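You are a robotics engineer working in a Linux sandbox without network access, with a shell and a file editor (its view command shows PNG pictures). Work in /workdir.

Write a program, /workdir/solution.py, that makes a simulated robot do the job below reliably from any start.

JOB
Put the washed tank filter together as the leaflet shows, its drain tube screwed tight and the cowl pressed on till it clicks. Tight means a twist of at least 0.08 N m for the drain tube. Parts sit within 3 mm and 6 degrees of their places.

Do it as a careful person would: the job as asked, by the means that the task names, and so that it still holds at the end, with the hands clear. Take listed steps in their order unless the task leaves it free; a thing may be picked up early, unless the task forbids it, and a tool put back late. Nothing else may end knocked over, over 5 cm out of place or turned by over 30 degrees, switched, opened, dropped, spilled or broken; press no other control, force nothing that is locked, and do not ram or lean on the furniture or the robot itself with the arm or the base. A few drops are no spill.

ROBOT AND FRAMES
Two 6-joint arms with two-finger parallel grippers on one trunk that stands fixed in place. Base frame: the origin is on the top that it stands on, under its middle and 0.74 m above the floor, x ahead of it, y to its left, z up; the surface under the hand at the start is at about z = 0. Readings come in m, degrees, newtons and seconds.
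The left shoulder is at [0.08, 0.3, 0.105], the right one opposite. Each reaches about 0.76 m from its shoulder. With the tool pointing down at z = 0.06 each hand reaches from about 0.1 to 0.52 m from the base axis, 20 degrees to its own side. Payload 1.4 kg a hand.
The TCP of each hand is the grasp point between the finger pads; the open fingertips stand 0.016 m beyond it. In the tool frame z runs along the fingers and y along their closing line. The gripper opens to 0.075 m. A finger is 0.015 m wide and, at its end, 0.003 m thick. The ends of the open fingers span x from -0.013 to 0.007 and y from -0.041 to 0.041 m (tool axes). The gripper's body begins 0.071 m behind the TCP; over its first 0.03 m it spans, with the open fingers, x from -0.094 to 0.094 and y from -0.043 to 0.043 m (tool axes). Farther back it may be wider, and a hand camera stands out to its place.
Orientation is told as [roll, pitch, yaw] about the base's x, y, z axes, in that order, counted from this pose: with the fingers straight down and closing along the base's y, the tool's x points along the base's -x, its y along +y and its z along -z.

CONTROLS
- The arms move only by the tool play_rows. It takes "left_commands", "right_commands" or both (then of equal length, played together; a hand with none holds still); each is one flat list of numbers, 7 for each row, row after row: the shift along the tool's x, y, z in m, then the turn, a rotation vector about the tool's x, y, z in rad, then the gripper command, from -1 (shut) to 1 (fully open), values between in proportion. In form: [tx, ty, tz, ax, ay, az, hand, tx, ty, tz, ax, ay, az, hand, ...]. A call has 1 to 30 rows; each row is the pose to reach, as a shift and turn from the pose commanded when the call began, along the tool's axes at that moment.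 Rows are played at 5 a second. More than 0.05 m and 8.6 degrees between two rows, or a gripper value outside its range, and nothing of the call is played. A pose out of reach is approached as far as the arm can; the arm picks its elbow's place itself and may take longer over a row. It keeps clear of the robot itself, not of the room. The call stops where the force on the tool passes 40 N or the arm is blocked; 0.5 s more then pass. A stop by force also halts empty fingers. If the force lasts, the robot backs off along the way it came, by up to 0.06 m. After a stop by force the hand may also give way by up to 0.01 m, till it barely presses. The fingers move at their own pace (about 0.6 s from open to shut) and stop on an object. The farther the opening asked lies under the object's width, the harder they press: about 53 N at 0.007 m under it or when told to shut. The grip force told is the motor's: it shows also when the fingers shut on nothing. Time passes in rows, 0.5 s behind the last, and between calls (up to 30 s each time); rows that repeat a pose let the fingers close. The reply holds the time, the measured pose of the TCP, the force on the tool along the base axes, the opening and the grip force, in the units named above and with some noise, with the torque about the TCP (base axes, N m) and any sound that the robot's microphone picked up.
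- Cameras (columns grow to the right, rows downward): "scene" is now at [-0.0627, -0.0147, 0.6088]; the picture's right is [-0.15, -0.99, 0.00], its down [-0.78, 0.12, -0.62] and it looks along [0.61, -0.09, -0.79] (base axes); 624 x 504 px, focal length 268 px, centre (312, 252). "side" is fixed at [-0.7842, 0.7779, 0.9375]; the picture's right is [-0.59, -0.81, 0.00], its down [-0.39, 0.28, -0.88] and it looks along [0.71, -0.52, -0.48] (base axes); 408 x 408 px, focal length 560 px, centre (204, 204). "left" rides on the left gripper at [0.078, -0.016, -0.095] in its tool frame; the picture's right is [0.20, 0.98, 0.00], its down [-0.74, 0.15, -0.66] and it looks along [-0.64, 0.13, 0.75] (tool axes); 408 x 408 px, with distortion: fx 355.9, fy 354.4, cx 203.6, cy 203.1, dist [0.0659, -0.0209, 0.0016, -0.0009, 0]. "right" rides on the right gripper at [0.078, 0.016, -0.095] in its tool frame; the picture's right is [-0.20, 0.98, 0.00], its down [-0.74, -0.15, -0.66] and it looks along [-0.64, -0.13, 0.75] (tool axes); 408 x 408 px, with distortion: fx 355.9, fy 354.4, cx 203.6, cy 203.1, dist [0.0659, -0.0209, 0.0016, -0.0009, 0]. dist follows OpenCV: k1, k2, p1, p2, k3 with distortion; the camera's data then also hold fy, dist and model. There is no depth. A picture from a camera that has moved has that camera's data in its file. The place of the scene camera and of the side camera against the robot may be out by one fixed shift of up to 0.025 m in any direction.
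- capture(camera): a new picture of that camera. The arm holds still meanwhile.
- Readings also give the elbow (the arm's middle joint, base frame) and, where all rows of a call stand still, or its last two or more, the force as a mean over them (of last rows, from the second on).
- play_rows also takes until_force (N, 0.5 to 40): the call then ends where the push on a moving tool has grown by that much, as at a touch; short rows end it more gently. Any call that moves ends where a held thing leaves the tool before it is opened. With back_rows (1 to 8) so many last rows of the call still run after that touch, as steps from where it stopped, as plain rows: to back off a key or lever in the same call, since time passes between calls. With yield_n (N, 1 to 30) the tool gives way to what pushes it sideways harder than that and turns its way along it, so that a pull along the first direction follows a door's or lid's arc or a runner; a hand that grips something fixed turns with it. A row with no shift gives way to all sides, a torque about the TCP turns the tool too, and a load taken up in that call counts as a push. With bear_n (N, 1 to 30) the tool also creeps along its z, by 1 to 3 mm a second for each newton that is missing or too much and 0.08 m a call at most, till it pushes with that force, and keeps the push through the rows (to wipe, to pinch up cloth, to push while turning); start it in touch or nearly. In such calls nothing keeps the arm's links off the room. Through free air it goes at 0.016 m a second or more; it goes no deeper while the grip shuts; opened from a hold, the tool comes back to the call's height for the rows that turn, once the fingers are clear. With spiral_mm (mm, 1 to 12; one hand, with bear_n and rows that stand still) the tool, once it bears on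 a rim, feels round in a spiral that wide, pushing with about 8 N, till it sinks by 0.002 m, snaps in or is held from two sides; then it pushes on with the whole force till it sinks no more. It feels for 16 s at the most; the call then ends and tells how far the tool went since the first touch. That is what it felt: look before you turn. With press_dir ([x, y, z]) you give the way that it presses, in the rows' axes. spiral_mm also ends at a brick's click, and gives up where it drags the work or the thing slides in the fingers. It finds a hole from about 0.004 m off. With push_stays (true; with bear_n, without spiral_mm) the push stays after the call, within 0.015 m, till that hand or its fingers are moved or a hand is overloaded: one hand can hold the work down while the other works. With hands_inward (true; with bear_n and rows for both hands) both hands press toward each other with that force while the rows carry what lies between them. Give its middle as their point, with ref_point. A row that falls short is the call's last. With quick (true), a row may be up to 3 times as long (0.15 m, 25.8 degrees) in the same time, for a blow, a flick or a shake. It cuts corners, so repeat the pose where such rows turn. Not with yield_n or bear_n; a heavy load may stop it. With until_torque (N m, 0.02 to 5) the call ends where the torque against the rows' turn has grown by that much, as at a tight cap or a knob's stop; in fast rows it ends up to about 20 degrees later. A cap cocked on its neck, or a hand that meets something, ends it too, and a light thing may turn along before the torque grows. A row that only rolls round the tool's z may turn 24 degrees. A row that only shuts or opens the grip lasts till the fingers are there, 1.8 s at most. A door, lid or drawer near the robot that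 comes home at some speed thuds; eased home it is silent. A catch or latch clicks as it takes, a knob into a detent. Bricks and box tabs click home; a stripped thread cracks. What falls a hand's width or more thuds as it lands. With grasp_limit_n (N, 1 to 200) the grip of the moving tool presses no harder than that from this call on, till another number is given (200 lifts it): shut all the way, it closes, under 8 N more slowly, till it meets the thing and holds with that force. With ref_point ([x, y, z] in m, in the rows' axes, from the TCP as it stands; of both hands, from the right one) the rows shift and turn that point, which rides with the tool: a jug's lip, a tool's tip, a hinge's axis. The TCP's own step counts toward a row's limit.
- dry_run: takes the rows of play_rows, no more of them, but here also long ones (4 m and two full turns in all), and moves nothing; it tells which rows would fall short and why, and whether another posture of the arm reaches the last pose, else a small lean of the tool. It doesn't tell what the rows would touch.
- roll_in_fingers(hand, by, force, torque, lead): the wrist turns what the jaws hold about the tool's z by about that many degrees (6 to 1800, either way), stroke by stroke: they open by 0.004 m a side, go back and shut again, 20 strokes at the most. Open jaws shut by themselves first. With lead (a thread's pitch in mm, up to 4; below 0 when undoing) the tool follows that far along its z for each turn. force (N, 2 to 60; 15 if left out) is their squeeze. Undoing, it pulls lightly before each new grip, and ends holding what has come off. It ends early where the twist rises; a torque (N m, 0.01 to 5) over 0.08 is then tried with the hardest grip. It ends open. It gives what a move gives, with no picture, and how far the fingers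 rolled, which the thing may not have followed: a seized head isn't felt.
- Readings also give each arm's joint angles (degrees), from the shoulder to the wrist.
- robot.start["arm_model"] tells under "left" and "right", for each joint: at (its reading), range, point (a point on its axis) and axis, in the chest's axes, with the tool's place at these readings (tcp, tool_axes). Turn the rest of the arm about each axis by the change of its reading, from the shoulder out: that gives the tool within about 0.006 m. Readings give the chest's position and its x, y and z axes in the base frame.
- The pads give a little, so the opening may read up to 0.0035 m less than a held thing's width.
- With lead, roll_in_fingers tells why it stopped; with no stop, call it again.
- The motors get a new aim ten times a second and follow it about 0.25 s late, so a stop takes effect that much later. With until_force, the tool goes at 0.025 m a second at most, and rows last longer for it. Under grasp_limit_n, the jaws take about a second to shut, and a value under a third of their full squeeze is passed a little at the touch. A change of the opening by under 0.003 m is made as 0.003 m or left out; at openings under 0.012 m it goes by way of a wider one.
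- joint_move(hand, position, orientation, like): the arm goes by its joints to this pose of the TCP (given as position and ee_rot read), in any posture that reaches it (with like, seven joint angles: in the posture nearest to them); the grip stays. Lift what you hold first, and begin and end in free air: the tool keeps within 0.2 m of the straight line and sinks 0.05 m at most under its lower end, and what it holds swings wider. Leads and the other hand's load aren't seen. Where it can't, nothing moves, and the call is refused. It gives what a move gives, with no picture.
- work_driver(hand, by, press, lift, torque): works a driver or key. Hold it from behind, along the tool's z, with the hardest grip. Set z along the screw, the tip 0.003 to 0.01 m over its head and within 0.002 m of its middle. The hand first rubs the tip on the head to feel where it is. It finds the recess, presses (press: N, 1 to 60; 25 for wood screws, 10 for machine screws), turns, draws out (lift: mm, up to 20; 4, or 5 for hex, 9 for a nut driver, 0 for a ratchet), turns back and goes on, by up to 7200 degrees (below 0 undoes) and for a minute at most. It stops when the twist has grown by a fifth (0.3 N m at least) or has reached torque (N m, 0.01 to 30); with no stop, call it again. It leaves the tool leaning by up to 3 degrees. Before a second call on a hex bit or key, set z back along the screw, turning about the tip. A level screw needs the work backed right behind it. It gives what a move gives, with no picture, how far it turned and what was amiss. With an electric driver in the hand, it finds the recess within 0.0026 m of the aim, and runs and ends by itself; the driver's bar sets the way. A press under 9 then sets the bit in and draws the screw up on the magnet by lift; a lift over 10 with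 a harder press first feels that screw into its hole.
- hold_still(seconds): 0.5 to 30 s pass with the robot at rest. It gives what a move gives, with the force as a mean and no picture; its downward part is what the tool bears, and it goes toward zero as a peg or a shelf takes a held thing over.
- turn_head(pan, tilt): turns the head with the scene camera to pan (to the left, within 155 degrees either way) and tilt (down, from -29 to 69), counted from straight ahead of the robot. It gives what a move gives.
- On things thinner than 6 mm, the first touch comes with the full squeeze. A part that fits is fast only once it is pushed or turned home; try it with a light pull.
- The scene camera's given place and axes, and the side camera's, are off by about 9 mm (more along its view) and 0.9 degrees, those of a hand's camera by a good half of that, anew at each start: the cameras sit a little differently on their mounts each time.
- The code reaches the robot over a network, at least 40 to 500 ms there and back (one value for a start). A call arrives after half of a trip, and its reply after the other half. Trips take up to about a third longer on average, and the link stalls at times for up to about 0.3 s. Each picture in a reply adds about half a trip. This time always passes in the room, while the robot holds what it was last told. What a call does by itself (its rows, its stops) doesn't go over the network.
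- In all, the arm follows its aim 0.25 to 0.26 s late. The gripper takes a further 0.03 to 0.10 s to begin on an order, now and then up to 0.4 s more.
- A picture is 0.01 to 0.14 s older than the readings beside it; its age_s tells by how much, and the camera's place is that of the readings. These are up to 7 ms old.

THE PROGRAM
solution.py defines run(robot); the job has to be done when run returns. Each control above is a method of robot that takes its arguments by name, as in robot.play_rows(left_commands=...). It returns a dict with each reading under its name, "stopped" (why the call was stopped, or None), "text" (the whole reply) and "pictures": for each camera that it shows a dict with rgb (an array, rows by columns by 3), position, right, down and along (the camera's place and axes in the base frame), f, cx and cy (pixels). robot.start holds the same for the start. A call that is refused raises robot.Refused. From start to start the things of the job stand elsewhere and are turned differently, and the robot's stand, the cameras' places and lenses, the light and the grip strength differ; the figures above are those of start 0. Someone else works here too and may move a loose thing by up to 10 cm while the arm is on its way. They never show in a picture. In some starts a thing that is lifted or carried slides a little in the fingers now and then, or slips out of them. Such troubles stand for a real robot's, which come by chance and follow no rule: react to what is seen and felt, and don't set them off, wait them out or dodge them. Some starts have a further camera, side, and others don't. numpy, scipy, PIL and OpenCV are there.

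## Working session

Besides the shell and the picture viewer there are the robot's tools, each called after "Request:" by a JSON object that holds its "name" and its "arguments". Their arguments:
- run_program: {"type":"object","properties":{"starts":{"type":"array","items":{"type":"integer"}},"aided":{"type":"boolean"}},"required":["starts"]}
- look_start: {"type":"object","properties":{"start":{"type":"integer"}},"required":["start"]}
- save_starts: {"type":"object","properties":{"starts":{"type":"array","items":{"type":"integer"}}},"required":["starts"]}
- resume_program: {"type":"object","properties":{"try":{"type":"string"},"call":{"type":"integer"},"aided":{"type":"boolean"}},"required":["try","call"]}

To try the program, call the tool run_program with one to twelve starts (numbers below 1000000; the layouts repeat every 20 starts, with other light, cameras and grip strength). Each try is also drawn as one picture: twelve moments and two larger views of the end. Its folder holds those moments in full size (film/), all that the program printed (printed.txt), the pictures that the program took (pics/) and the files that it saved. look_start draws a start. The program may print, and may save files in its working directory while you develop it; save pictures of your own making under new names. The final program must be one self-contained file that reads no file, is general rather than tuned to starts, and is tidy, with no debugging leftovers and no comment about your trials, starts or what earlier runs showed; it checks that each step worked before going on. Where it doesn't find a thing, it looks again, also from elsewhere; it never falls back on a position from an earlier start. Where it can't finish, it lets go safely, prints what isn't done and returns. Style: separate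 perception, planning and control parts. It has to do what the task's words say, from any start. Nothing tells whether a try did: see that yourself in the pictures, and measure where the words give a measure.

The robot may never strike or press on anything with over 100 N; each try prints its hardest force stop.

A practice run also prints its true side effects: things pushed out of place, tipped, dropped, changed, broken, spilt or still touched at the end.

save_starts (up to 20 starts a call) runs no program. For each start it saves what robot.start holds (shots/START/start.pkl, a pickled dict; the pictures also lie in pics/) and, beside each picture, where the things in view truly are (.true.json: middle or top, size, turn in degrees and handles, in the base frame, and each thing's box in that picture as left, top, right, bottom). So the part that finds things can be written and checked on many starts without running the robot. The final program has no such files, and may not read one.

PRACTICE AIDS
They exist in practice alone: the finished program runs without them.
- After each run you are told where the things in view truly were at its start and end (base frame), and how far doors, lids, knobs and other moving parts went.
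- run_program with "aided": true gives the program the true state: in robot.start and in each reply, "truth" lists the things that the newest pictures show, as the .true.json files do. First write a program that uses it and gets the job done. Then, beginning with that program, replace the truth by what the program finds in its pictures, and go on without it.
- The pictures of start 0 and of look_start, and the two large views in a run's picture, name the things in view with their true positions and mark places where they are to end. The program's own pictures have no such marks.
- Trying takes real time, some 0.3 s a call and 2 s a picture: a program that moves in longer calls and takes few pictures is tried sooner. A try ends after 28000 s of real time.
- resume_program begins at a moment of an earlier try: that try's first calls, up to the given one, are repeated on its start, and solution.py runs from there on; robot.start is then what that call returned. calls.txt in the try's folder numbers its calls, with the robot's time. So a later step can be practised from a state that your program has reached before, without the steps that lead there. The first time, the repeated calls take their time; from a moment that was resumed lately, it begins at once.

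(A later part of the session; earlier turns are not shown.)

```bash
cd /workdir && cat src/1_geometry.py src/2_models.py
```

```text
"""Puts the tank filter together: seal, mesh filter, crumb basket, drain tube, cowl.

Perception fits edge models of the parts to the pictures and keeps one joint estimate of
where the parts, the cameras and the hands truly are. Planning picks a hand, a grasp and a
clear path. Control moves the soft arms by that estimate. The job strings the steps together
and checks each of them.
"""
import contextlib
import copy
import itertools
import re
from collections import namedtuple

import cv2
import numpy as np
from scipy.spatial.transform import Rotation

MM = 1e-3
DEG = np.pi / 180
HANDS = ("left", "right")
UP = np.array([0.0, 0.0, 1.0])
FINGERS_DOWN = np.diag([-1.0, 1.0, -1.0])
FINGERTIP = 16.6 * MM
FULL_GAP = 75 * MM


class StepFailed(Exception):
    """A step could not be done; the text says why."""


class ThingLost(Exception):
    """A thing can't be found anywhere."""


def other_hand(hand):
    return HANDS[1 - HANDS.index(hand)]


# ======================================================================================
# Geometry
# ======================================================================================

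def turn(rotvec):
    return Rotation.from_rotvec(rotvec).as_matrix()


def turn_of(matrix):
    return Rotation.from_matrix(matrix).as_rotvec()


def about(axis, angle):
    """Rotations about one coordinate axis, for one angle or an array of them."""
    angle = np.asarray(angle, float)
    i, j = (axis + 1) % 3, (axis + 2) % 3
    out = np.zeros(angle.shape + (3, 3))
    out[..., axis, axis] = 1
    out[..., i, i] = out[..., j, j] = np.cos(angle)
    out[..., j, i] = np.sin(angle)
    out[..., i, j] = -np.sin(angle)
    return out


def pose(position=(0, 0, 0), rotation=np.eye(3)):
    position, rotation = np.asarray(position, float), np.asarray(rotation, float)
    out = np.zeros(np.broadcast_shapes(position.shape[:-1], rotation.shape[:-2]) + (4, 4))
    out[..., :3, :3], out[..., :3, 3], out[..., 3, 3] = rotation, position, 1
    return out


def spun(angle):
    return pose(rotation=about(2, angle))


def inverse(frame):
    return np.linalg.inv(frame)


def apply(frame, points):
    points = np.asarray(points, float)
    moved = points @ np.swapaxes(frame[..., :3, :3], -1, -2)
    return moved + (frame[..., None, :3, 3] if points.ndim > 1 else frame[..., :3, 3])


def nudged(frame, change):
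    """A frame shifted, and turned about its own origin, along its parent's axes."""
    return pose(frame[..., :3, 3] + change[..., :3], turn(change[..., 3:]) @ frame[..., :3, :3])


def difference(frame, reference):
    """The change that nudges the reference onto the frame."""
    swing = turn_of(frame[..., :3, :3] @ np.swapaxes(reference[..., :3, :3], -1, -2))
    return np.concatenate([frame[..., :3, 3] - reference[..., :3, 3], swing], -1)


def shifted(frame, shift):
    return pose(frame[..., :3, 3] + shift, frame[..., :3, :3])


def raised(frame, height):
    return shifted(frame, UP * height)


def between(start, end, shares):
    return nudged(start, np.multiply.outer(shares, difference(end, start)))


def unit(vectors):
    return vectors / (np.linalg.norm(vectors, axis=-1, keepdims=True) + 1e-12)


def swing_onto(source, target):
    """The smallest rotation that takes one direction onto another."""
    normal = np.cross(source, target)
    return turn(unit(normal) * np.arctan2(np.linalg.norm(normal), source @ target))


def unspun(frame, like):
    """The frame of a round thing, spun about its own axis to be as near to another frame as can be."""
    return pose(frame[:3, 3], swing_onto(like[:3, 2], frame[:3, 2]) @ like[:3, :3])


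def lean_of(frame):
    return np.arccos(np.clip(frame[2, 2], -1, 1))


def spread(shift, swing, axes=np.eye(3)):
    """The covariance of a frame from its doubts (mm and degrees) along three axes."""
    root = np.kron(np.eye(2), axes) * np.r_[np.ones(3) * shift * MM, np.ones(3) * swing * DEG]
    return root @ root.T


class Kinematics:
    """Closed-form kinematics of one arm; both arms use the right arm's signs for their joints."""

    STIFFNESS = np.array([78, 78, 78, 20, 20, 20])

    def __init__(self, start, hand):
        model, used = start["arm_model"][hand], [0, 1, 3, 4, 5, 6]
        points = np.array(model["point"])[used] + start["chest position"]
        axes = unit(np.array(model["axis"])[used])
        at = np.radians(model["at"])[used]
        frame, rest = np.eye(4), []
        for point, axis, angle in zip(points, axes, np.radians([0, 0, 90, 90, 90, 0]) - at):
            rest.append(apply(frame, point))
            rotation = turn(axis * angle)
            frame = frame @ pose(point - rotation @ point, rotation)
        tcp = apply(frame, np.add(model["tcp"], start["chest position"]))
        wrist = np.array([rest[5][0], rest[5][1], rest[4][2]])
        forearm = rest[3] - rest[2]
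        self.base = np.array([rest[0][0], rest[0][1], rest[1][2]])
        self.offset = rest[1][0] - rest[0][0]
        self.upper = rest[2][2] - rest[1][2]
        self.fore = np.hypot(forearm[0], forearm[2])
        self.crook = np.arctan2(forearm[2], forearm[0])
        self.link = rest[3][2] - wrist[2]
        self.tool = FINGERS_DOWN @ (tcp - wrist)
        self.limits = np.radians(model["range"])[used]
        self.limits[0] = np.sort(self.limits[0] * np.sign(axes[0, 2]))
        self.limits[4] -= np.pi / 2

    def skeleton(self, joints):
        """Shoulder, elbow, forearm end and wrist."""
        pitch = np.cumsum(joints[..., 1:4], -1) - [0, self.crook, 0]
        lengths = [self.upper, self.fore, self.link]
        lead = np.zeros(joints.shape[:-1] + (1,))
        out = self.offset + np.concatenate([lead, np.cumsum(np.sin(pitch) * lengths, -1)], -1)
        high = np.concatenate([lead, np.cumsum(np.cos(pitch) * lengths, -1)], -1)
        return self.base + np.stack([out * np.cos(joints[..., :1]), out * np.sin(joints[..., :1]), high], -1)

    @staticmethod
    def wrist_axes(joints):
        """The axes of the link that carries the wrist; they are the base's when it hangs down straight ahead."""
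        return about(2, joints[..., 0]) @ about(1, joints[..., 1:4].sum(-1) - np.pi)

    def forward(self, joints):
        rotation = self.wrist_axes(joints) @ FINGERS_DOWN @ about(0, joints[..., 4]) @ about(2, joints[..., 5])
        return pose(self.skeleton(joints)[..., 3, :] + rotation @ self.tool, rotation)

    def solve(self, frames):
        """Joint angles for tool poses, and how far (rad) they stay from the arm's limits."""
        rotation = frames[..., :3, :3]
        wrist = frames[..., :3, 3] - rotation @ self.tool - self.base
        yaw = np.arctan2(wrist[..., 1], wrist[..., 0])
        behind = np.abs(yaw) > 125 * DEG
        yaw = np.where(behind, yaw - np.pi * np.sign(yaw), yaw)
        local = about(2, -yaw) @ rotation
        pitch = np.arctan2(local[..., 0, 2], local[..., 2, 2])
        pitch = np.where(pitch < -np.pi / 6, pitch + 2 * np.pi, pitch)
        side = -np.arcsin(np.clip(local[..., 1, 2], -1, 1))
        roll = np.arctan2(local[..., 1, 0], local[..., 1, 1])
        out = np.hypot(wrist[..., 0], wrist[..., 1]) * np.where(behind, -1, 1)
        out = out - self.offset - self.link * np.sin(pitch)
        high = wrist[..., 2] - self.link * np.cos(pitch)
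        cosine = (out ** 2 + high ** 2 - self.upper ** 2 - self.fore ** 2) / (2 * self.upper * self.fore)
        bend = np.arccos(np.clip(cosine, -1, 1))
        shoulder = np.arctan2(out, high) - np.arctan2(self.fore * np.sin(bend), self.upper + self.fore * np.cos(bend))
        elbow = bend + self.crook
        joints = np.stack([yaw, shoulder, elbow, pitch - shoulder - elbow, side, roll], -1)
        return joints, np.where(np.abs(cosine) < 1, self.margin(joints), -1.0)

    def loaded(self, joints, force):
        """The aims with which the soft arm bears down with this force where it is held at rows of joint angles."""
        tips = self.forward(joints[:, None] + 1e-6 * np.eye(7, 6, -1))[..., 2, :] @ [0, 0, FINGERTIP, 1]
        return joints - force * (tips[:, 1:] - tips[:, :1]) / 1e-6 / self.STIFFNESS

    def margin(self, joints):
        free = np.minimum(joints - self.limits[:, 0], self.limits[:, 1] - joints).min(-1)
        return np.minimum(free, joints[..., 2] - self.crook - 10 * DEG)


# ======================================================================================
# Models of the parts and of the robot's body (sizes in mm)
# ======================================================================================

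PLAIN, RED, YELLOW, BLUE, BLACK, GREY, STEEL = range(7)


class Outline(namedtuple("Outline", "points along outward rim tint")):
    """Points on a model's edges; rim marks those on its silhouette."""

    @classmethod
    def of(cls, points, along, outward, rim, tint):
        count = len(points)
        return cls(points, np.broadcast_to(along, (count, 3)), np.broadcast_to(outward, (count, 3)),
                   np.broadcast_to(rim, count), np.full(count, tint))

    @classmethod
    def joined(cls, outlines):
        return cls(*map(np.concatenate, zip(*outlines)))

    def take(self, which):
        return Outline(*(field[which] for field in self))

    def thinned(self, most):
        return self.take(slice(None, None, len(self.points) // most + 1))


def box_distance(beyond):
    """Signed distance from a box, given how far points lie beyond each pair of its faces."""
    return np.sqrt(sum(np.maximum(b, 0) ** 2 for b in beyond)) + np.minimum(np.maximum.reduce(beyond), 0)


class Turned:
    """A body of revolution: corners (radius, height) counter-clockwise; faint ones leave no clear edge from above."""

    def __init__(self, corners, tint=PLAIN, faint=(), at=(0, 0, 0)):
        self.corners, self.tint, self.faint, self.at = np.array(corners) * MM, tint, faint, np.array(at) * MM
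        self.sides = np.roll(self.corners, -1, 0) - self.corners
        self.normals = unit(self.sides[:, ::-1] * [1, -1])
        self.drums = [(max(r, r + dr), z, z + dz) for (r, z), (dr, dz) in zip(self.corners, self.sides) if dz > 0]

    def moved_to(self, point):
        twin = copy.copy(self)
        twin.at = point
        return twin

    def skin(self):
        """Points on the outside."""
        ring = about(2, np.arange(12) * 30 * DEG)[:, :, 0]
        return self.at + np.concatenate([ring * r + UP * z for r, low, high in self.drums
                                         for z in np.linspace(low, high, int((high - low) / 0.02) + 2)])

    def distance(self, points):
        points = points - self.at
        radius, height = np.hypot(points[..., 0], points[..., 1]), points[..., 2]
        return np.minimum.reduce([box_distance([radius - r, np.maximum(low - height, height - high)])
                                  for r, low, high in self.drums])

    def hides(self, eye, points):
        """Which points lie behind the body as seen from the eye."""
        rays, eye = points - eye, eye - self.at
        a, b, c = rays[:, 0] ** 2 + rays[:, 1] ** 2, rays[:, :2] @ eye[:2], eye[:2] @ eye[:2]
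        hidden = np.zeros(len(rays), bool)
        for (r, z), (dr, dz) in zip(self.corners, self.sides):
            if dz == 0:
                t = (z - eye[2]) / (rays[:, 2] + 1e-12)
                radius = np.sqrt(np.abs(a * t * t + 2 * b * t + c))
                hidden |= (t > 0) & (t < 0.995) & ((radius - r) * (radius - r - dr) < 0)
                continue
            slope, level = dr / dz * rays[:, 2], r + dr / dz * (eye[2] - z)
            square, half = a - slope ** 2 + 1e-15, b - level * slope
            gap = half ** 2 - square * (c - level ** 2)
            for sign in (-1, 1):
                t = (sign * np.sqrt(np.abs(gap)) - half) / square
                share = (eye[2] + t * rays[:, 2] - z) / dz
                hidden |= (gap > 0) & (t > 0) & (t < 0.995) & (share >= 0) & (share <= 1)
        return hidden

    def outline(self, eye, step):
        eye, pieces = eye - self.at, []
        for i, (r, z) in enumerate(self.corners):
            before, after = self.normals[i - 1], self.normals[i]
            if r > 0 and (i not in self.faint or eye[2] < z == 0):
                spokes = about(2, np.linspace(0, 2 * np.pi, max(12, int(2 * np.pi * r / step)), endpoint=False))
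                points = spokes @ [r, 0, z]
                faces = [spokes @ [n[0], 0, n[1]] for n in (before, after)]
                first, second = (((eye - points) * face).sum(1) > 0 for face in faces)
                convex = before[0] * after[1] > before[1] * after[0]
                ring = Outline.of(points + self.at, spokes[:, :, 1], unit(sum(faces)), first != second, self.tint)
                pieces.append(ring.take(first | second if convex else first & second))
            count = int(np.linalg.norm(self.sides[i]) / step)
            cosine = (after[0] * r - after[1] * (eye[2] - z)) / (after[0] * np.hypot(*eye[:2]) + 1e-12)
            if after[0] > 0.3 and count and abs(cosine) < 1:
                flank = [r, z] + np.outer((np.arange(count) + 0.5) / count, self.sides[i])
                for spoke in about(2, np.arctan2(eye[1], eye[0]) + np.arccos(cosine) * np.array([-1, 1])):
                    plane = spoke[:, ::2].T
                    pieces.append(Outline.of(flank @ plane + self.at, unit(self.sides[i]) @ plane,
                                             after @ plane, True, self.tint))
        return Outline.joined(pieces)


class Slab:
    """A square plate: corners (half width, height) of its edge, from the bottom up."""

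    def __init__(self, corners, tint=PLAIN):
        self.corners, self.tint = np.array(corners) * MM, tint
        self.half, self.top = self.corners.max(0)

    def distance(self, points):
        return box_distance([np.abs(points[..., 0]) - self.half, np.abs(points[..., 1]) - self.half,
                             points[..., 2] - self.top])

    def borders(self):
        """The corners of four strips that hold the plate's edges."""
        strip = np.array([*itertools.product((self.half - 7 * MM, self.half), (-self.half, self.half), (0, self.top))])
        return apply(spun(np.arange(4) * 90 * DEG), strip)

    def hides(self, eye, points):
        return np.zeros(len(points), bool)

    def outline(self, eye, step):
        pieces, run = [], np.arange(5 * MM - self.half, self.half - 5 * MM, 1.5 * step)
        for side in about(2, np.arange(4) * 90 * DEG):
            rise = np.arctan2(eye[2] - self.corners[:, 1], eye @ side[:, 0] - self.corners[:, 0])
            half, height = self.corners[rise.argmax()]
            outward = side @ [np.sin(rise.max()), 0, -np.cos(rise.max())]
            pieces.append(Outline.of(side @ [half, 0, height] + np.outer(run, side[:, 1]), side[:, 1],
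                                     outward, True, self.tint))
        return Outline.joined(pieces)


class Fingers:
    """The silhouette of the open fingers in their own hand's camera, in the tool frame."""

    CORNERS = np.array([[6.1, 24.4, -52], [5.8, 7.5, -10.9], [5.6, 2.7, 16.8], [5, 0, 16.4],
                        [-5.4, 0, 16.4], [-18.1, 0, 2.35], [-53.7, 2.5, -37]]) * MM
    OUTWARD = unit(np.array([[1, 1, 0], [1, 1, 0], [1, 0, 1], [0, -1, 1], [-1, -1, 1], [-1, -1, 1]]))

    def __init__(self, gap):
        self.gap = gap

    def hides(self, eye, points):
        return np.zeros(len(points), bool)

    def outline(self, eye, step):
        pieces = []
        for mirror in np.array([[1, 1, 1], [1, -1, 1]]):
            corners = (self.CORNERS + [0, self.gap / 2, 0]) * mirror
            for start, side, outward in zip(corners, np.diff(corners, axis=0), self.OUTWARD * mirror):
                count = int(np.linalg.norm(side) / step) + 1
                points = start + np.outer((np.arange(count) + 0.5) / count, side)
                pieces.append(Outline.of(points, unit(side), outward, True, BLACK))
        return Outline.joined(pieces)


class Thing:
    """A rigid thing made of shapes."""

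    def __init__(self, *shapes):
        self.shapes = shapes

    def distance(self, points):
        return np.minimum.reduce([shape.distance(points) for shape in self.shapes])

    def hides(self, eye, points):
        return np.logical_or.reduce([shape.hides(eye, points) for shape in self.shapes])

    def outline(self, eye, step):
        """The edges that the thing does not hide itself."""
        outline = Outline.joined([shape.outline(eye, step) for shape in self.shapes])
        return outline.take(~self.hides(eye, outline.points + 0.1 * MM * outline.outward))


class Part(Thing):
    """A round loose part; its frame lies in the middle of its bottom face."""

    def __init__(self, shape, lying_slope):
        super().__init__(shape)
        self.radius, self.height = shape.corners.max(0)
        self.skin, self.lying_slope = shape.skin(), lying_slope * DEG
        self.other_end = pose(UP * self.height, about(0, np.pi))


PARTS = {
    "seal": Part(Turned([(17, 0), (29, 0), (29, 10), (17, 10)], RED), 0),
    "basket": Part(Turned([(11, 0), (24.3, 0), (24.3, 41), (29, 41), (29, 51), (22.6, 51), (20.7, 49.4),
                           (20.7, 3), (11, 3)], YELLOW, faint=(0, 2, 7)), 6.5),
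    "cowl": Part(Turned([(10, 0), (17, 0), (17, 19.7), (11.1, 26), (0, 26), (0, 12), (10, 12)], BLACK, faint=(6,)), 0),
    "mesh": Part(Turned([(25.4, 0), (29, 0), (29, 70), (25.4, 70)], STEEL, faint=(0,)), 0),
    "tube": Part(Turned([(0, 0), (10, 0), (10, 95), (15, 99.1), (15, 127), (9.8, 127), (9.8, 137.7), (8.5, 138.45),
                         (7.6, 138.45), (0, 138.45)], GREY, faint=(2, 5, 7)), 2.9),
}
ALIKE_AT_BOTH_ENDS = ("seal", "mesh")
BOARD = Slab([(99.5, 0), (99.8, 1.6), (100, 7), (98.5, 8.2)], BLUE)
HOLDER = Turned([(11.5, 8), (16, 8), (16, 28), (11.5, 28)], faint=(0, 1), at=(58, 62, 0))
PLATE = Slab([(64.5, 0), (65, 1), (65, 9), (64, 10)])
WALL = Turned([(30.7, 10), (36, 10), (36, 28), (32.1, 28), (30.7, 25.5)], faint=(0,))
BOSS = Turned([(10.6, 10), (15.7, 10), (15.7, 28), (11.8, 28), (10.6, 26.3)], YELLOW, faint=(0,))
SLABS = {"board": BOARD, "sump": PLATE}
THINGS = {"board": Thing(BOARD, HOLDER), "sump": Thing(PLATE, WALL, BOSS), **PARTS}

# How a part can come to rest on the stack: its foot's height in its place, that on the rim above, and its greatest lean there.
STACK_RESTS = {"seal": (10, 28, 30), "mesh": (20, 28, 12), "basket": (50, 91, 30), "tube": (14, 54, 30), "cowl": (140, 153, 20)}

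CAMERA_MOUNTS = {"left": pose([0.078, -0.016, -0.0945], turn([-0.5989, -0.4883, 1.3038])),
                 "right": pose([0.078, 0.016, -0.0945], turn([-0.5147, -0.6318, 1.6902]))}
TABLE_MIDDLE, TABLE_SPAN = np.array([0.32, 0, 0]), np.array([0.31, 0.5, 0])
HEAD_POST = np.array([[0, 0, 0.03], [-0.02, 0, 0.2], [-0.05, 0, 0.4], [-0.07, 0, 0.6]])


def gripper_blocks(hand, gap):
    """The gripper as convex blocks of 8 corners in the tool frame: the fingers', then the body's and the camera's."""
    def block(*sections):
        return [[x, y, z] for z, xs, ys in sections for x in xs for y in ys]

    finger = [(16.6, -5.4, 2.8), (2.4, -18.1, 5.2), (-10.9, -31, 7.5), (-37, -58, 18.2), (-50, -94, 26), (-65, -94, 29)]
    inner, side = gap / 2 / MM, np.sign(CAMERA_MOUNTS[hand][1, 3])
    fingers = [block(*[(z, (far, 6), (sign * inner, sign * (inner + thick))) for z, far, thick in pair])
               for sign in (-1, 1) for pair in zip(finger, finger[1:])]
    body = [block((-64, (-94, 7), (-52, 52)), (-100, (-94, 7), (-52, 52))),
            block((-100, (-76, -12), (-32, 32)), (-150, (-76, -12), (-32, 32))),
            block((-105, (-12, 70), (0, side * 30)), (-125, (-12, 70), (0, side * 30))),
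            block((-89, (70, 104), (0, side * 36)), (-123, (70, 104), (0, side * 36)))]
    return np.array(fingers) * MM, np.array(body) * MM


def arm_balls(arm, joints):
    """Middles and radii of balls that cover an arm from its foot to its wrist and the motor that stands out there."""
    bones = arm.skeleton(joints)
    foot = np.broadcast_to(arm.base * [1, 1, 0.3], bones[..., :1, :].shape)
    shares = np.linspace(0, 1, 5, endpoint=False)[:, None]
    links = [bones[..., i, None, :] * (1 - shares) + bones[..., i + 1, None, :] * shares for i in (0, 1)]
    motor = bones[..., 3:, :] + 62 * MM * arm.wrist_axes(joints)[..., None, :, 0]
    radii = np.r_[55, 55, 45, 42, 42, 45, 55, 45, 40, 40, 40, 45, 45, 45] * MM
    return np.concatenate([foot, *links, bones[..., 2:, :], motor], -2), radii
```

```bash
cd /workdir && sed -n 1,400p src/3_perception.py
```

```text
# ======================================================================================
# Perception: fitting a model to a picture
# ======================================================================================

def ramp(values, low, high):
    return np.clip((values - low) / (high - low), 0, 1)


def sample(image, pixels):
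    """Interpolated image values at an array of pixels with two leading axes; zero outside."""
    return cv2.remap(image, np.ascontiguousarray(pixels, np.float32), None, cv2.INTER_LINEAR)


class Picture:
    """One camera picture with its lens, its colour classes and the directions of its edges."""

    def __init__(self, camera, data):
        self.camera = camera
        axes = Rotation.from_matrix(np.column_stack([data["right"], data["down"], data["along"]]))
        self.told = pose(data["position"], axes.as_matrix())
        self.focal = np.array([data["f"], data.get("fy", data["f"])])
        self.centre = np.array([data["cx"], data["cy"]])
        self.lens = list(data.get("dist", [0] * 5))
        self.rgb = cv2.GaussianBlur(self._balanced(np.asarray(data["rgb"], np.float32)), (0, 0), 0.6)
        self.size = np.array(self.rgb.shape[1::-1])
        self.tints = self._tints()
        self.grain = self._grain()
        self.robot_parts = []

    @staticmethod
    def _balanced(rgb):
        """The picture scaled so that the pale table and paper come out neutral, at 1."""
        pixels = rgb[::4, ::4].reshape(-1, 3)
        pale = pixels[pixels.min(1) >= np.percentile(pixels.min(1), 85)]
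        white = np.median(pale, 0)
        return rgb / np.clip(white, max(0.75 * white.max(), 110), None)

    def _tints(self):
        red, green, blue = np.moveaxis(self.rgb, -1, 0)
        light = self.rgb.max(-1)
        scale = light + 0.08
        chroma = light - self.rgb.min(-1)
        cool = (blue - red) / scale
        dusky = ramp(cool, -0.18, 0.02) * ramp(light, 0.9, 0.7)
        return {RED: ramp((red - green) / (light + 0.02), 0.25, 0.45) * ramp((green - blue) / scale, 0.25, 0.15),
                YELLOW: ramp((np.minimum(red, green) - blue) / scale, 0.18, 0.36),
                BLUE: ramp(cool, 0.3, 0.55),
                BLACK: ramp(light, 0.5, 0.3) * ramp(chroma, 0.22, 0.12),
                GREY: ramp(chroma / scale, 0.55, 0.35) * np.maximum(dusky, ramp(cool, 0.03, 0.08)),
                STEEL: ramp(cool, -0.4, -0.2)}

    def _grain(self):
        """Per pixel the cosine and sine of twice the edge's normal, shrunk where the edge is weak."""
        shade = np.sqrt(self.rgb + 0.02)
        dx, dy = (cv2.Scharr(shade, cv2.CV_32F, *order) / 32 for order in ((1, 0), (0, 1)))
        xx, yy, xy = (dx * dx).sum(-1), (dy * dy).sum(-1), (dx * dy).sum(-1)
        return np.dstack([xx - yy, 2 * xy]) / (xx + yy + 0.012 ** 2)[..., None]

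    def changes_since(self, earlier):
        """A mask of where the picture differs from an earlier one of the same view."""
        contrast = cv2.GaussianBlur(np.abs(self.rgb - earlier.rgb).max(-1), (0, 0), 1.5)
        return self.free() * cv2.dilate((contrast > 0.08).astype(np.float32), np.ones((3, 3)))

    def project(self, points):
        """Pixels of points in the camera's frame; those behind it land far outside."""
        depth = np.maximum(points[..., 2], 1 * MM)
        x, y = points[..., 0] / depth, points[..., 1] / depth
        k1, k2, p1, p2, k3 = self.lens
        square = np.minimum(x * x + y * y, 1.5)
        gain = 1 + square * (k1 + square * (k2 + square * k3))
        bent = [x * gain + p2 * square + np.clip(2 * x * (p1 * y + p2 * x), -0.1, 0.1),
                y * gain + p1 * square + np.clip(2 * y * (p1 * y + p2 * x), -0.1, 0.1)]
        return np.stack(bent, -1) * self.focal + self.centre

    def draw(self, outline, frames):
        """Pixels of an outline at one or many poses, and its outward normals there."""
        pixels = self.project(apply(frames, outline.points))
        along = unit(self.project(apply(frames, outline.points + 0.1 * MM * outline.along)) - pixels)
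        normals = along[..., ::-1] * [1, -1]
        outward = self.project(apply(frames, outline.points + 0.1 * MM * outline.outward)) - pixels
        return pixels, np.where((normals * outward).sum(-1, keepdims=True) < 0, -normals, normals)

    def cover(self, image, points, grow):
        """Blanks the convex hull of points (camera frame) in an image, grown by some pixels."""
        points = points[points[:, 2] > 10 * MM]
        if len(points) > 2:
            hull = cv2.convexHull(np.clip(self.project(points), -5000, 5000).round().astype(np.int32))
            cv2.fillConvexPoly(image, hull, 0)
            cv2.polylines(image, [hull], True, 0, 2 * grow)

    def free(self, depth=np.inf):
        """A mask that leaves out those of the robot's parts that begin nearer than a depth."""
        mask = np.ones(self.rgb.shape[:2], np.float32)
        for points, grow in self.robot_parts:
            if points[:, 2].min() < depth:
                self.cover(mask, points, grow)
        return mask

    def tint_at(self, outline, pixels, blur=0):
        """For pixels of shape (many, points, 2): how much each has the colour of its outline point."""
        values = np.zeros(pixels.shape[:2], np.float32)
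        for tint in set(outline.tint) - {PLAIN}:
            image = cv2.GaussianBlur(self.tints[tint], (0, 0), blur) if blur else self.tints[tint]
            values[:, outline.tint == tint] = sample(image, pixels[:, outline.tint == tint])
        return values

    def agreement(self, pixels, normals, blur=0):
        """How well the picture's edges run across the normals, from -1 to 1."""
        grain = sample(cv2.GaussianBlur(self.grain, (0, 0), blur) if blur else self.grain, pixels)
        x, y = normals[..., 0], normals[..., 1]
        return grain[..., 0] * (x * x - y * y) + grain[..., 1] * 2 * x * y

    def rate(self, outline, frames, blur, free):
        """A rough score for many poses of an outline, forgiving of errors of about blur pixels."""
        pixels, normals = self.draw(outline, frames)
        probe = normals * (1 + blur)
        inside, outside = (self.tint_at(outline, pixels + side * probe, blur / 2) for side in (-1, 1))
        colour = outline.rim * (inside - 0.7 * outside)
        return (((1 + blur / 2) * self.agreement(pixels, normals, blur) + colour) * sample(free, pixels)).mean(1)

    def edges(self, outline, pixels, normals, reach):
        """The likeliest edge within reach of each pixel: its offset along the normal, and a weight."""
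        offsets = np.arange(-reach - 1, reach + 1.1, 0.5)
        line = pixels + offsets[:, None, None] * normals
        beside = normals[:, ::-1] * [1.2, -1.2]
        colours = sum(sample(self.rgb, line + side * beside) for side in (-1, 0, 1)) / 3
        strength = np.linalg.norm(colours[2:] - colours[:-2], axis=-1)
        tints = np.pad(self.tint_at(outline, line), ((2, 2), (0, 0)), "edge")
        fall = np.clip(tints[:-6] - tints[6:], 0, 1) * outline.rim
        before, middle, after = strength[:-2], strength[1:-1], strength[2:]
        offsets = offsets[2:-2, None]
        merit = ((middle >= before) & (middle > after) & (middle > 0.02)) * np.sqrt(middle) * (0.3 + fall[1:-1])
        merit = merit * np.exp(-0.5 * (offsets / (0.6 * reach)) ** 2)
        best = merit.argmax(0), np.arange(len(pixels))
        exact = offsets + 0.25 * (before - after) / np.minimum(before - 2 * middle + after, -1e-9)
        weight = (merit[best] > 0) * np.minimum(middle[best] / 0.08, 1)
        return np.where(weight > 0, exact[best], 0), weight * np.where(fall[1:-1][best] > 0.3, 1, min(1, 3 / reach) ** 2)


Sighting = namedtuple("Sighting", "frame root pull quality count surprise")


class Matcher:
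    """Fits one thing to one picture; all frames are in the camera's frame, others may hide the thing."""

    FEWEST_POINTS = 14
    DRAWS = np.r_[np.zeros((1, 6)), np.random.default_rng(0).standard_normal((2000, 6)) * 1.4]

    def __init__(self, picture, thing, others, free):
        self.picture, self.thing, self.others, self.free = picture, thing, others, free
        self.pixels_apart = 4 if picture.camera in HANDS else 2

    def outline(self, frame, others=()):
        eye = inverse(frame)[:3, 3]
        outline = self.thing.outline(eye, self.pixels_apart * np.linalg.norm(eye) / self.picture.focal[0])
        for other, place in others:
            inside = inverse(place)
            points = apply(inside @ frame, outline.points + 0.1 * MM * outline.outward)
            outline = outline.take(~other.hides(inside[:3, 3], points))
        return outline

    def in_view(self, outline, frame):
        pixels = self.picture.project(apply(frame, outline.points))
        framed = ((pixels > 4) & (pixels < self.picture.size - 5)).all(1)
        return outline.take(framed & (sample(self.free, pixels[None])[0] > 0.99) if framed.any() else framed)

    def slopes(self, outline, frame, normals):
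        """How far each outline point moves along its normal (pixels) as the frame is nudged."""
        points = apply(frame, outline.points)
        moved = self.picture.project(points + 1e-6 * np.eye(3)[:, None]) - self.picture.project(points)
        push = (moved * normals).sum(-1).T / 1e-6
        return np.c_[push, np.cross(points - frame[:3, 3], push)]

    def refine(self, frame, expected, cov, reach):
        """Pulls the outline onto the nearest edges. The seventh unknown is how much silhouettes bloom."""
        prior = np.pad(np.linalg.inv(cov), (0, 1))
        prior[6, 6] = 0.3 ** -2
        reaches = [r for r in (24, 16, 10, 7, 4.5) if r <= reach] + [3, 2.5, 2, 2]
        for count, reach in enumerate(reaches):
            if count % 3 == 0:
                outline = self.in_view(self.outline(frame, self.others), frame)
                if len(outline.points) < self.FEWEST_POINTS:
                    return None
            pixels, normals = self.picture.draw(outline, frame)
            offsets, weights = self.picture.edges(outline, pixels, normals, reach)
            slopes = np.c_[self.slopes(outline, frame, normals), outline.rim]
            weights = weights / (reach / 4) ** 2 / max(2, len(offsets) / 60)
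            drawn_back = prior @ np.r_[difference(expected, frame), 0]
            step = np.zeros(7)
            for width in (reach / 2, reach / 3, reach / 4):
                weighted = slopes.T * weights / (1 + ((offsets - slopes @ step) / width) ** 2) ** 2
                step = np.linalg.solve(weighted @ slopes + prior, weighted @ offsets + drawn_back)
            fitted, frame = frame, nudged(frame, step[:6])
        root, pull = self._evidence(weighted @ slopes + np.diag([0] * 6 + [prior[6, 6]]), weighted @ offsets)
        change = difference(frame, expected)
        return Sighting(frame, root, pull - root @ difference(frame, fitted), self.quality(outline, frame),
                        len(offsets), change @ prior[:6, :6] @ change)

    @staticmethod
    def _evidence(information, gradient):
        """The fit as six unit-noise equations root @ change = pull, none surer than the models are true."""
        share = information[:6, 6] / information[6, 6]
        gradient = gradient[:6] - share * gradient[6]
        information = information[:6, :6] - np.outer(share, information[6, :6])
        floor = np.r_[0.12 * MM, 0.12 * MM, 0.3 * MM, np.full(3, 0.15 * DEG)]
        values, vectors = np.linalg.eigh(information * np.outer(floor, floor))
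        values = np.maximum(values, 1e-9)
        root = (vectors * np.sqrt(values / (1 + values))).T / floor
        return root, vectors.T @ (gradient * floor) / np.sqrt(values * (1 + values))

    def quality(self, outline, frame):
        """Near 1 where the picture has an edge right on all the outline and the right colour inside it.

        Edges that fall on one line count once, and those of one direction can't make up for those across it.
        """
        pixels, normals = self.picture.draw(outline, frame[None])
        offsets, weights = self.picture.edges(outline, pixels[0], normals[0], 2)
        hits = np.maximum(self.picture.agreement(pixels, normals)[0], 0) * (weights > 0) / (1 + offsets ** 4)
        tinted = outline.rim & (outline.tint != PLAIN)
        wrong = 1 - self.picture.tint_at(outline, pixels - 2 * normals)[0, tinted]
        crowding = np.exp(-(((pixels - pixels[0, :, None]) / self.pixels_apart) ** 2).sum(-1)).sum(1)
        directions = normals[0, :, :, None] * normals[0, :, None] + 0.25 * np.eye(2)
        shares = (0.5 + outline.rim) / crowding
        found, wanted = (np.linalg.det(np.tensordot(each, directions, 1)) for each in (shares * hits, shares))
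        return np.sqrt(abs(found) / wanted) * ramp(wrong.sum() / (outline.rim.sum() + 10), 0.9, 0.4)

    def quality_at(self, frame):
        outline = self.in_view(self.outline(frame, self.others), frame)
        return self.quality(outline, frame) if len(outline.points) >= self.FEWEST_POINTS else 0

    def track(self, expected, cov):
        """The best fit near an expected pose, or None where too little of the thing is in view."""
        cov = cov + spread(0.1, 0.05)
        outline = self.outline(expected, self.others)
        shown = self.in_view(outline, expected)
        if len(shown.points) < self.FEWEST_POINTS:
            return None
        slopes = self.slopes(shown, expected, self.picture.draw(shown, expected)[1])
        doubt = np.sqrt(((slopes @ cov) * slopes).sum(1).mean())
        if len(shown.points) < min(10 * doubt, 50):
            return None
        starts, reach = [expected], 3
        if doubt > 1:
            blur = np.clip(doubt / 6, 1, 4)
            draws = self.DRAWS[:int(100 * min(doubt, 20))]
            frames = nudged(expected, draws @ np.linalg.cholesky(cov).T)
            scores = self.picture.rate(outline.thinned(150), frames, blur, self.free)
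            starts, reach = self.leaders(frames, scores * (1 - 0.004 * (draws ** 2).sum(1)), 3), min(2 * doubt, 5 * blur)
        best = self._best(self.refine(start, expected, cov, reach) for start in starts)
        if best is None or isinstance(self.thing, Part):
            return best
        return self._best([best, *(self.refine(start, expected, cov, 4.5) for start in self._respun(best.frame, cov))])

    @staticmethod
    def _respun(frame, cov):
        """The frame turned about its axis as far as is in doubt: rings fit at any turn, and a plate's edges are faint."""
        angles = np.arange(2 * DEG, 2.5 * np.sqrt(frame[:3, 2] @ cov[3:, 3:] @ frame[:3, 2]), 3 * DEG)
        return frame @ spun(np.r_[angles, -angles])

    def _best(self, sightings):
        return max(filter(None, sightings), key=self.merit, default=None)

    def search(self, frames, spacing, within):
        """The likeliest few of many poses that lie about spacing apart, by the edges within a mask."""
        pixels = self.picture.project(frames[:, :3, 3])
        frames = frames[((pixels > -20) & (pixels < self.picture.size + 20)).all(1)]
        if not len(frames):
            return []
        eyes = -np.einsum("nji,nj->ni", frames[:, :3, :3], frames[:, :3, 3])
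        if isinstance(self.thing, Part):
            spin = about(2, np.arctan2(eyes[:, 1], eyes[:, 0]))
            frames, eyes = frames @ pose(rotation=spin), np.einsum("nji,nj->ni", spin, eyes)
        blur, free = max(1, spacing / 2 * self.picture.focal[0] / np.median(frames[:, 2, 3])), self.free * within
        aspects, scores = np.round(unit(eyes) * 4) @ [1, 10, 100], np.zeros(len(frames))
        for aspect in np.unique(aspects):
            alike = np.flatnonzero(aspects == aspect)
            outline = self.outline(frames[alike[len(alike) // 2]])
            for most, share in ((16, 0.1), (90, 1)):
                for batch in np.array_split(alike, len(alike) // 5000 + 1):
                    scores[batch] = self.picture.rate(outline.thinned(most), frames[batch], blur, free)
                alike = alike[np.argsort(-scores[alike])]
                scores[alike[int(share * len(alike)) + 1:]] = -1
                alike = alike[:int(share * len(alike)) + 1]
        return self.leaders(frames, scores, 10, max(4, 3 * blur))

    def leaders(self, frames, scores, count, separation=4):
        """The best scoring poses that lie some pixels apart in the picture."""
        frames, chosen = frames[np.argsort(-scores)[:100 * count]], []
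        marks = self.picture.project(apply(frames, [[0, 0, 0], [0, 0, 0.04]]))
        while len(frames) and len(chosen) < count:
            chosen.append(frames[0])
            apart = np.abs(marks - marks[0]).max((1, 2)) > separation
            frames, marks = frames[apart], marks[apart]
        return chosen

    def shows_enough(self, sighting, stance):
        """Whether a fit rests on so much of the outline that it isn't just some edge, as a flank easily is."""
        share = 0.5 if stance in ("lying", "leaning") else 0.38
        return sighting.count > share * len(self.outline(sighting.frame, self.others).points)

    @staticmethod
    def merit(sighting):
        return sighting.quality * sighting.count ** 0.25 * (1 - 0.004 * sighting.surprise)


# ======================================================================================
# Perception: one estimate of the arms' errors, the cameras' mounts and the things' places
# ======================================================================================

class Filter:
    """An iterated Kalman filter over named blocks. A frame_of maps rows of states to frames."""

    def __init__(self):
        self.mean, self.cov, self.blocks = np.zeros(0), np.zeros((0, 0)), {}

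    def put(self, name, mean, cov):
        if name not in self.blocks:
            self.blocks[name] = slice(len(self.mean), len(self.mean) + len(mean))
            self.mean, self.cov = np.pad(self.mean, (0, len(mean))), np.pad(self.cov, (0, len(mean)))
        block = self.blocks[name]
        self.cov[block, :] = self.cov[:, block] = 0
        self.mean[block], self.cov[block, block] = mean, cov

    def get(self, name, states=None):
        return (self.mean if states is None else states)[..., self.blocks[name]]

    def loosen(self, name, cov):
        self.cov[self.blocks[name], self.blocks[name]] += cov

    def rewrite(self, name, mean, slope):
        """Replaces a block by a function of the state with this value and slope."""
        change = np.eye(len(self.mean))
        change[self.blocks[name]] = slope
        self.mean[self.blocks[name]], self.cov = mean, change @ self.cov @ change.T

    def fade(self, name, keep, sigma):
        block = self.blocks[name]
        self.rewrite(name, keep * self.mean[block], keep[:, None] * np.eye(len(self.mean))[block])
        self.loosen(name, np.diag((1 - keep ** 2) * sigma ** 2))

    def linearise(self, frame_of, mean=None):
        size = len(self.mean)
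        frames = frame_of((self.mean if mean is None else mean) + 1e-6 * np.eye(size + 1, size, -1))
        return frames[0], difference(frames[1:], frames[0]).T / 1e-6

    def predict(self, frame_of):
        frame, slope = self.linearise(frame_of)
        return frame, slope @ self.cov @ slope.T

    def absorb(self, frame_of, sighting):
        mean = self.mean
        for _ in range(3):
            frame, slope = self.linearise(frame_of, mean)
            slope = sighting.root @ slope
            gain = np.linalg.solve(slope @ self.cov @ slope.T + np.eye(6), slope @ self.cov).T
            miss = sighting.pull - sighting.root @ difference(frame, sighting.frame)
            mean = self.mean + gain @ (miss + slope @ (mean - self.mean))
        rest = np.eye(len(mean)) - gain @ slope
        self.mean, self.cov = mean, rest @ self.cov @ rest.T + gain @ gain.T


def read_pose(reply, hand):
    rotation = Rotation.from_euler("xyz", reply[hand + "_ee_rot"], degrees=True).as_matrix()
    return pose(reply[hand + "_position"], rotation @ FINGERS_DOWN)


class World:
    """Where the hands, the cameras and the things truly are, as far as readings and pictures tell.

    Each known thing has a carrier that it moves with: a hand, the sump, or None for the table.
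    """

    PLAY = np.array([0.12, 0.1, 0.12, 0.15, 0.15, 0.15]) * DEG
    SAG = np.array([2.7, 3, 4]) * DEG

    def __init__(self, start):
        self.filter = Filter()
        self.arms = {hand: Kinematics(start, hand) for hand in HANDS}
        self.joints = {hand: self.arms[hand].solve(read_pose(start, hand))[0] for hand in HANDS}
        self.gaps, self.carriers, self.anchors, self.last_seen = {}, {}, {}, {}
        self.filter.put("scene", np.zeros(6), spread(18, 1.0))
        for hand in HANDS:
            self.filter.put((hand, "offset"), np.zeros(6), np.eye(6) * (2.2 * DEG) ** 2)
            self.filter.put((hand, "sag"), self.SAG, np.eye(3) * (3 * DEG) ** 2)
            self.filter.put((hand, "play"), np.zeros(6), np.diag(self.PLAY ** 2))
            self.filter.put((hand, "mount"), np.zeros(6), spread([3, 3, 7], 0.4, CAMERA_MOUNTS[hand][:3, :3]))
        self.read(start)

    def read(self, reply):
        """Takes in the readings; what was known of a joint's play fades as it moves."""
        for hand in HANDS:
            joints = self.arms[hand].solve(read_pose(reply, hand))[0]
            moved = joints - self.joints[hand]
            self.filter.fade((hand, "play"), np.exp(-np.abs(moved) / (4 * DEG)), self.PLAY)
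            self.filter.loosen((hand, "offset"), np.eye(6) * np.linalg.norm(moved) * (0.1 * DEG) ** 2)
            self.joints[hand], self.gaps[hand] = joints, reply[hand + "_finger_gap"]

    def joint_error(self, hand, joints, states=None):
```

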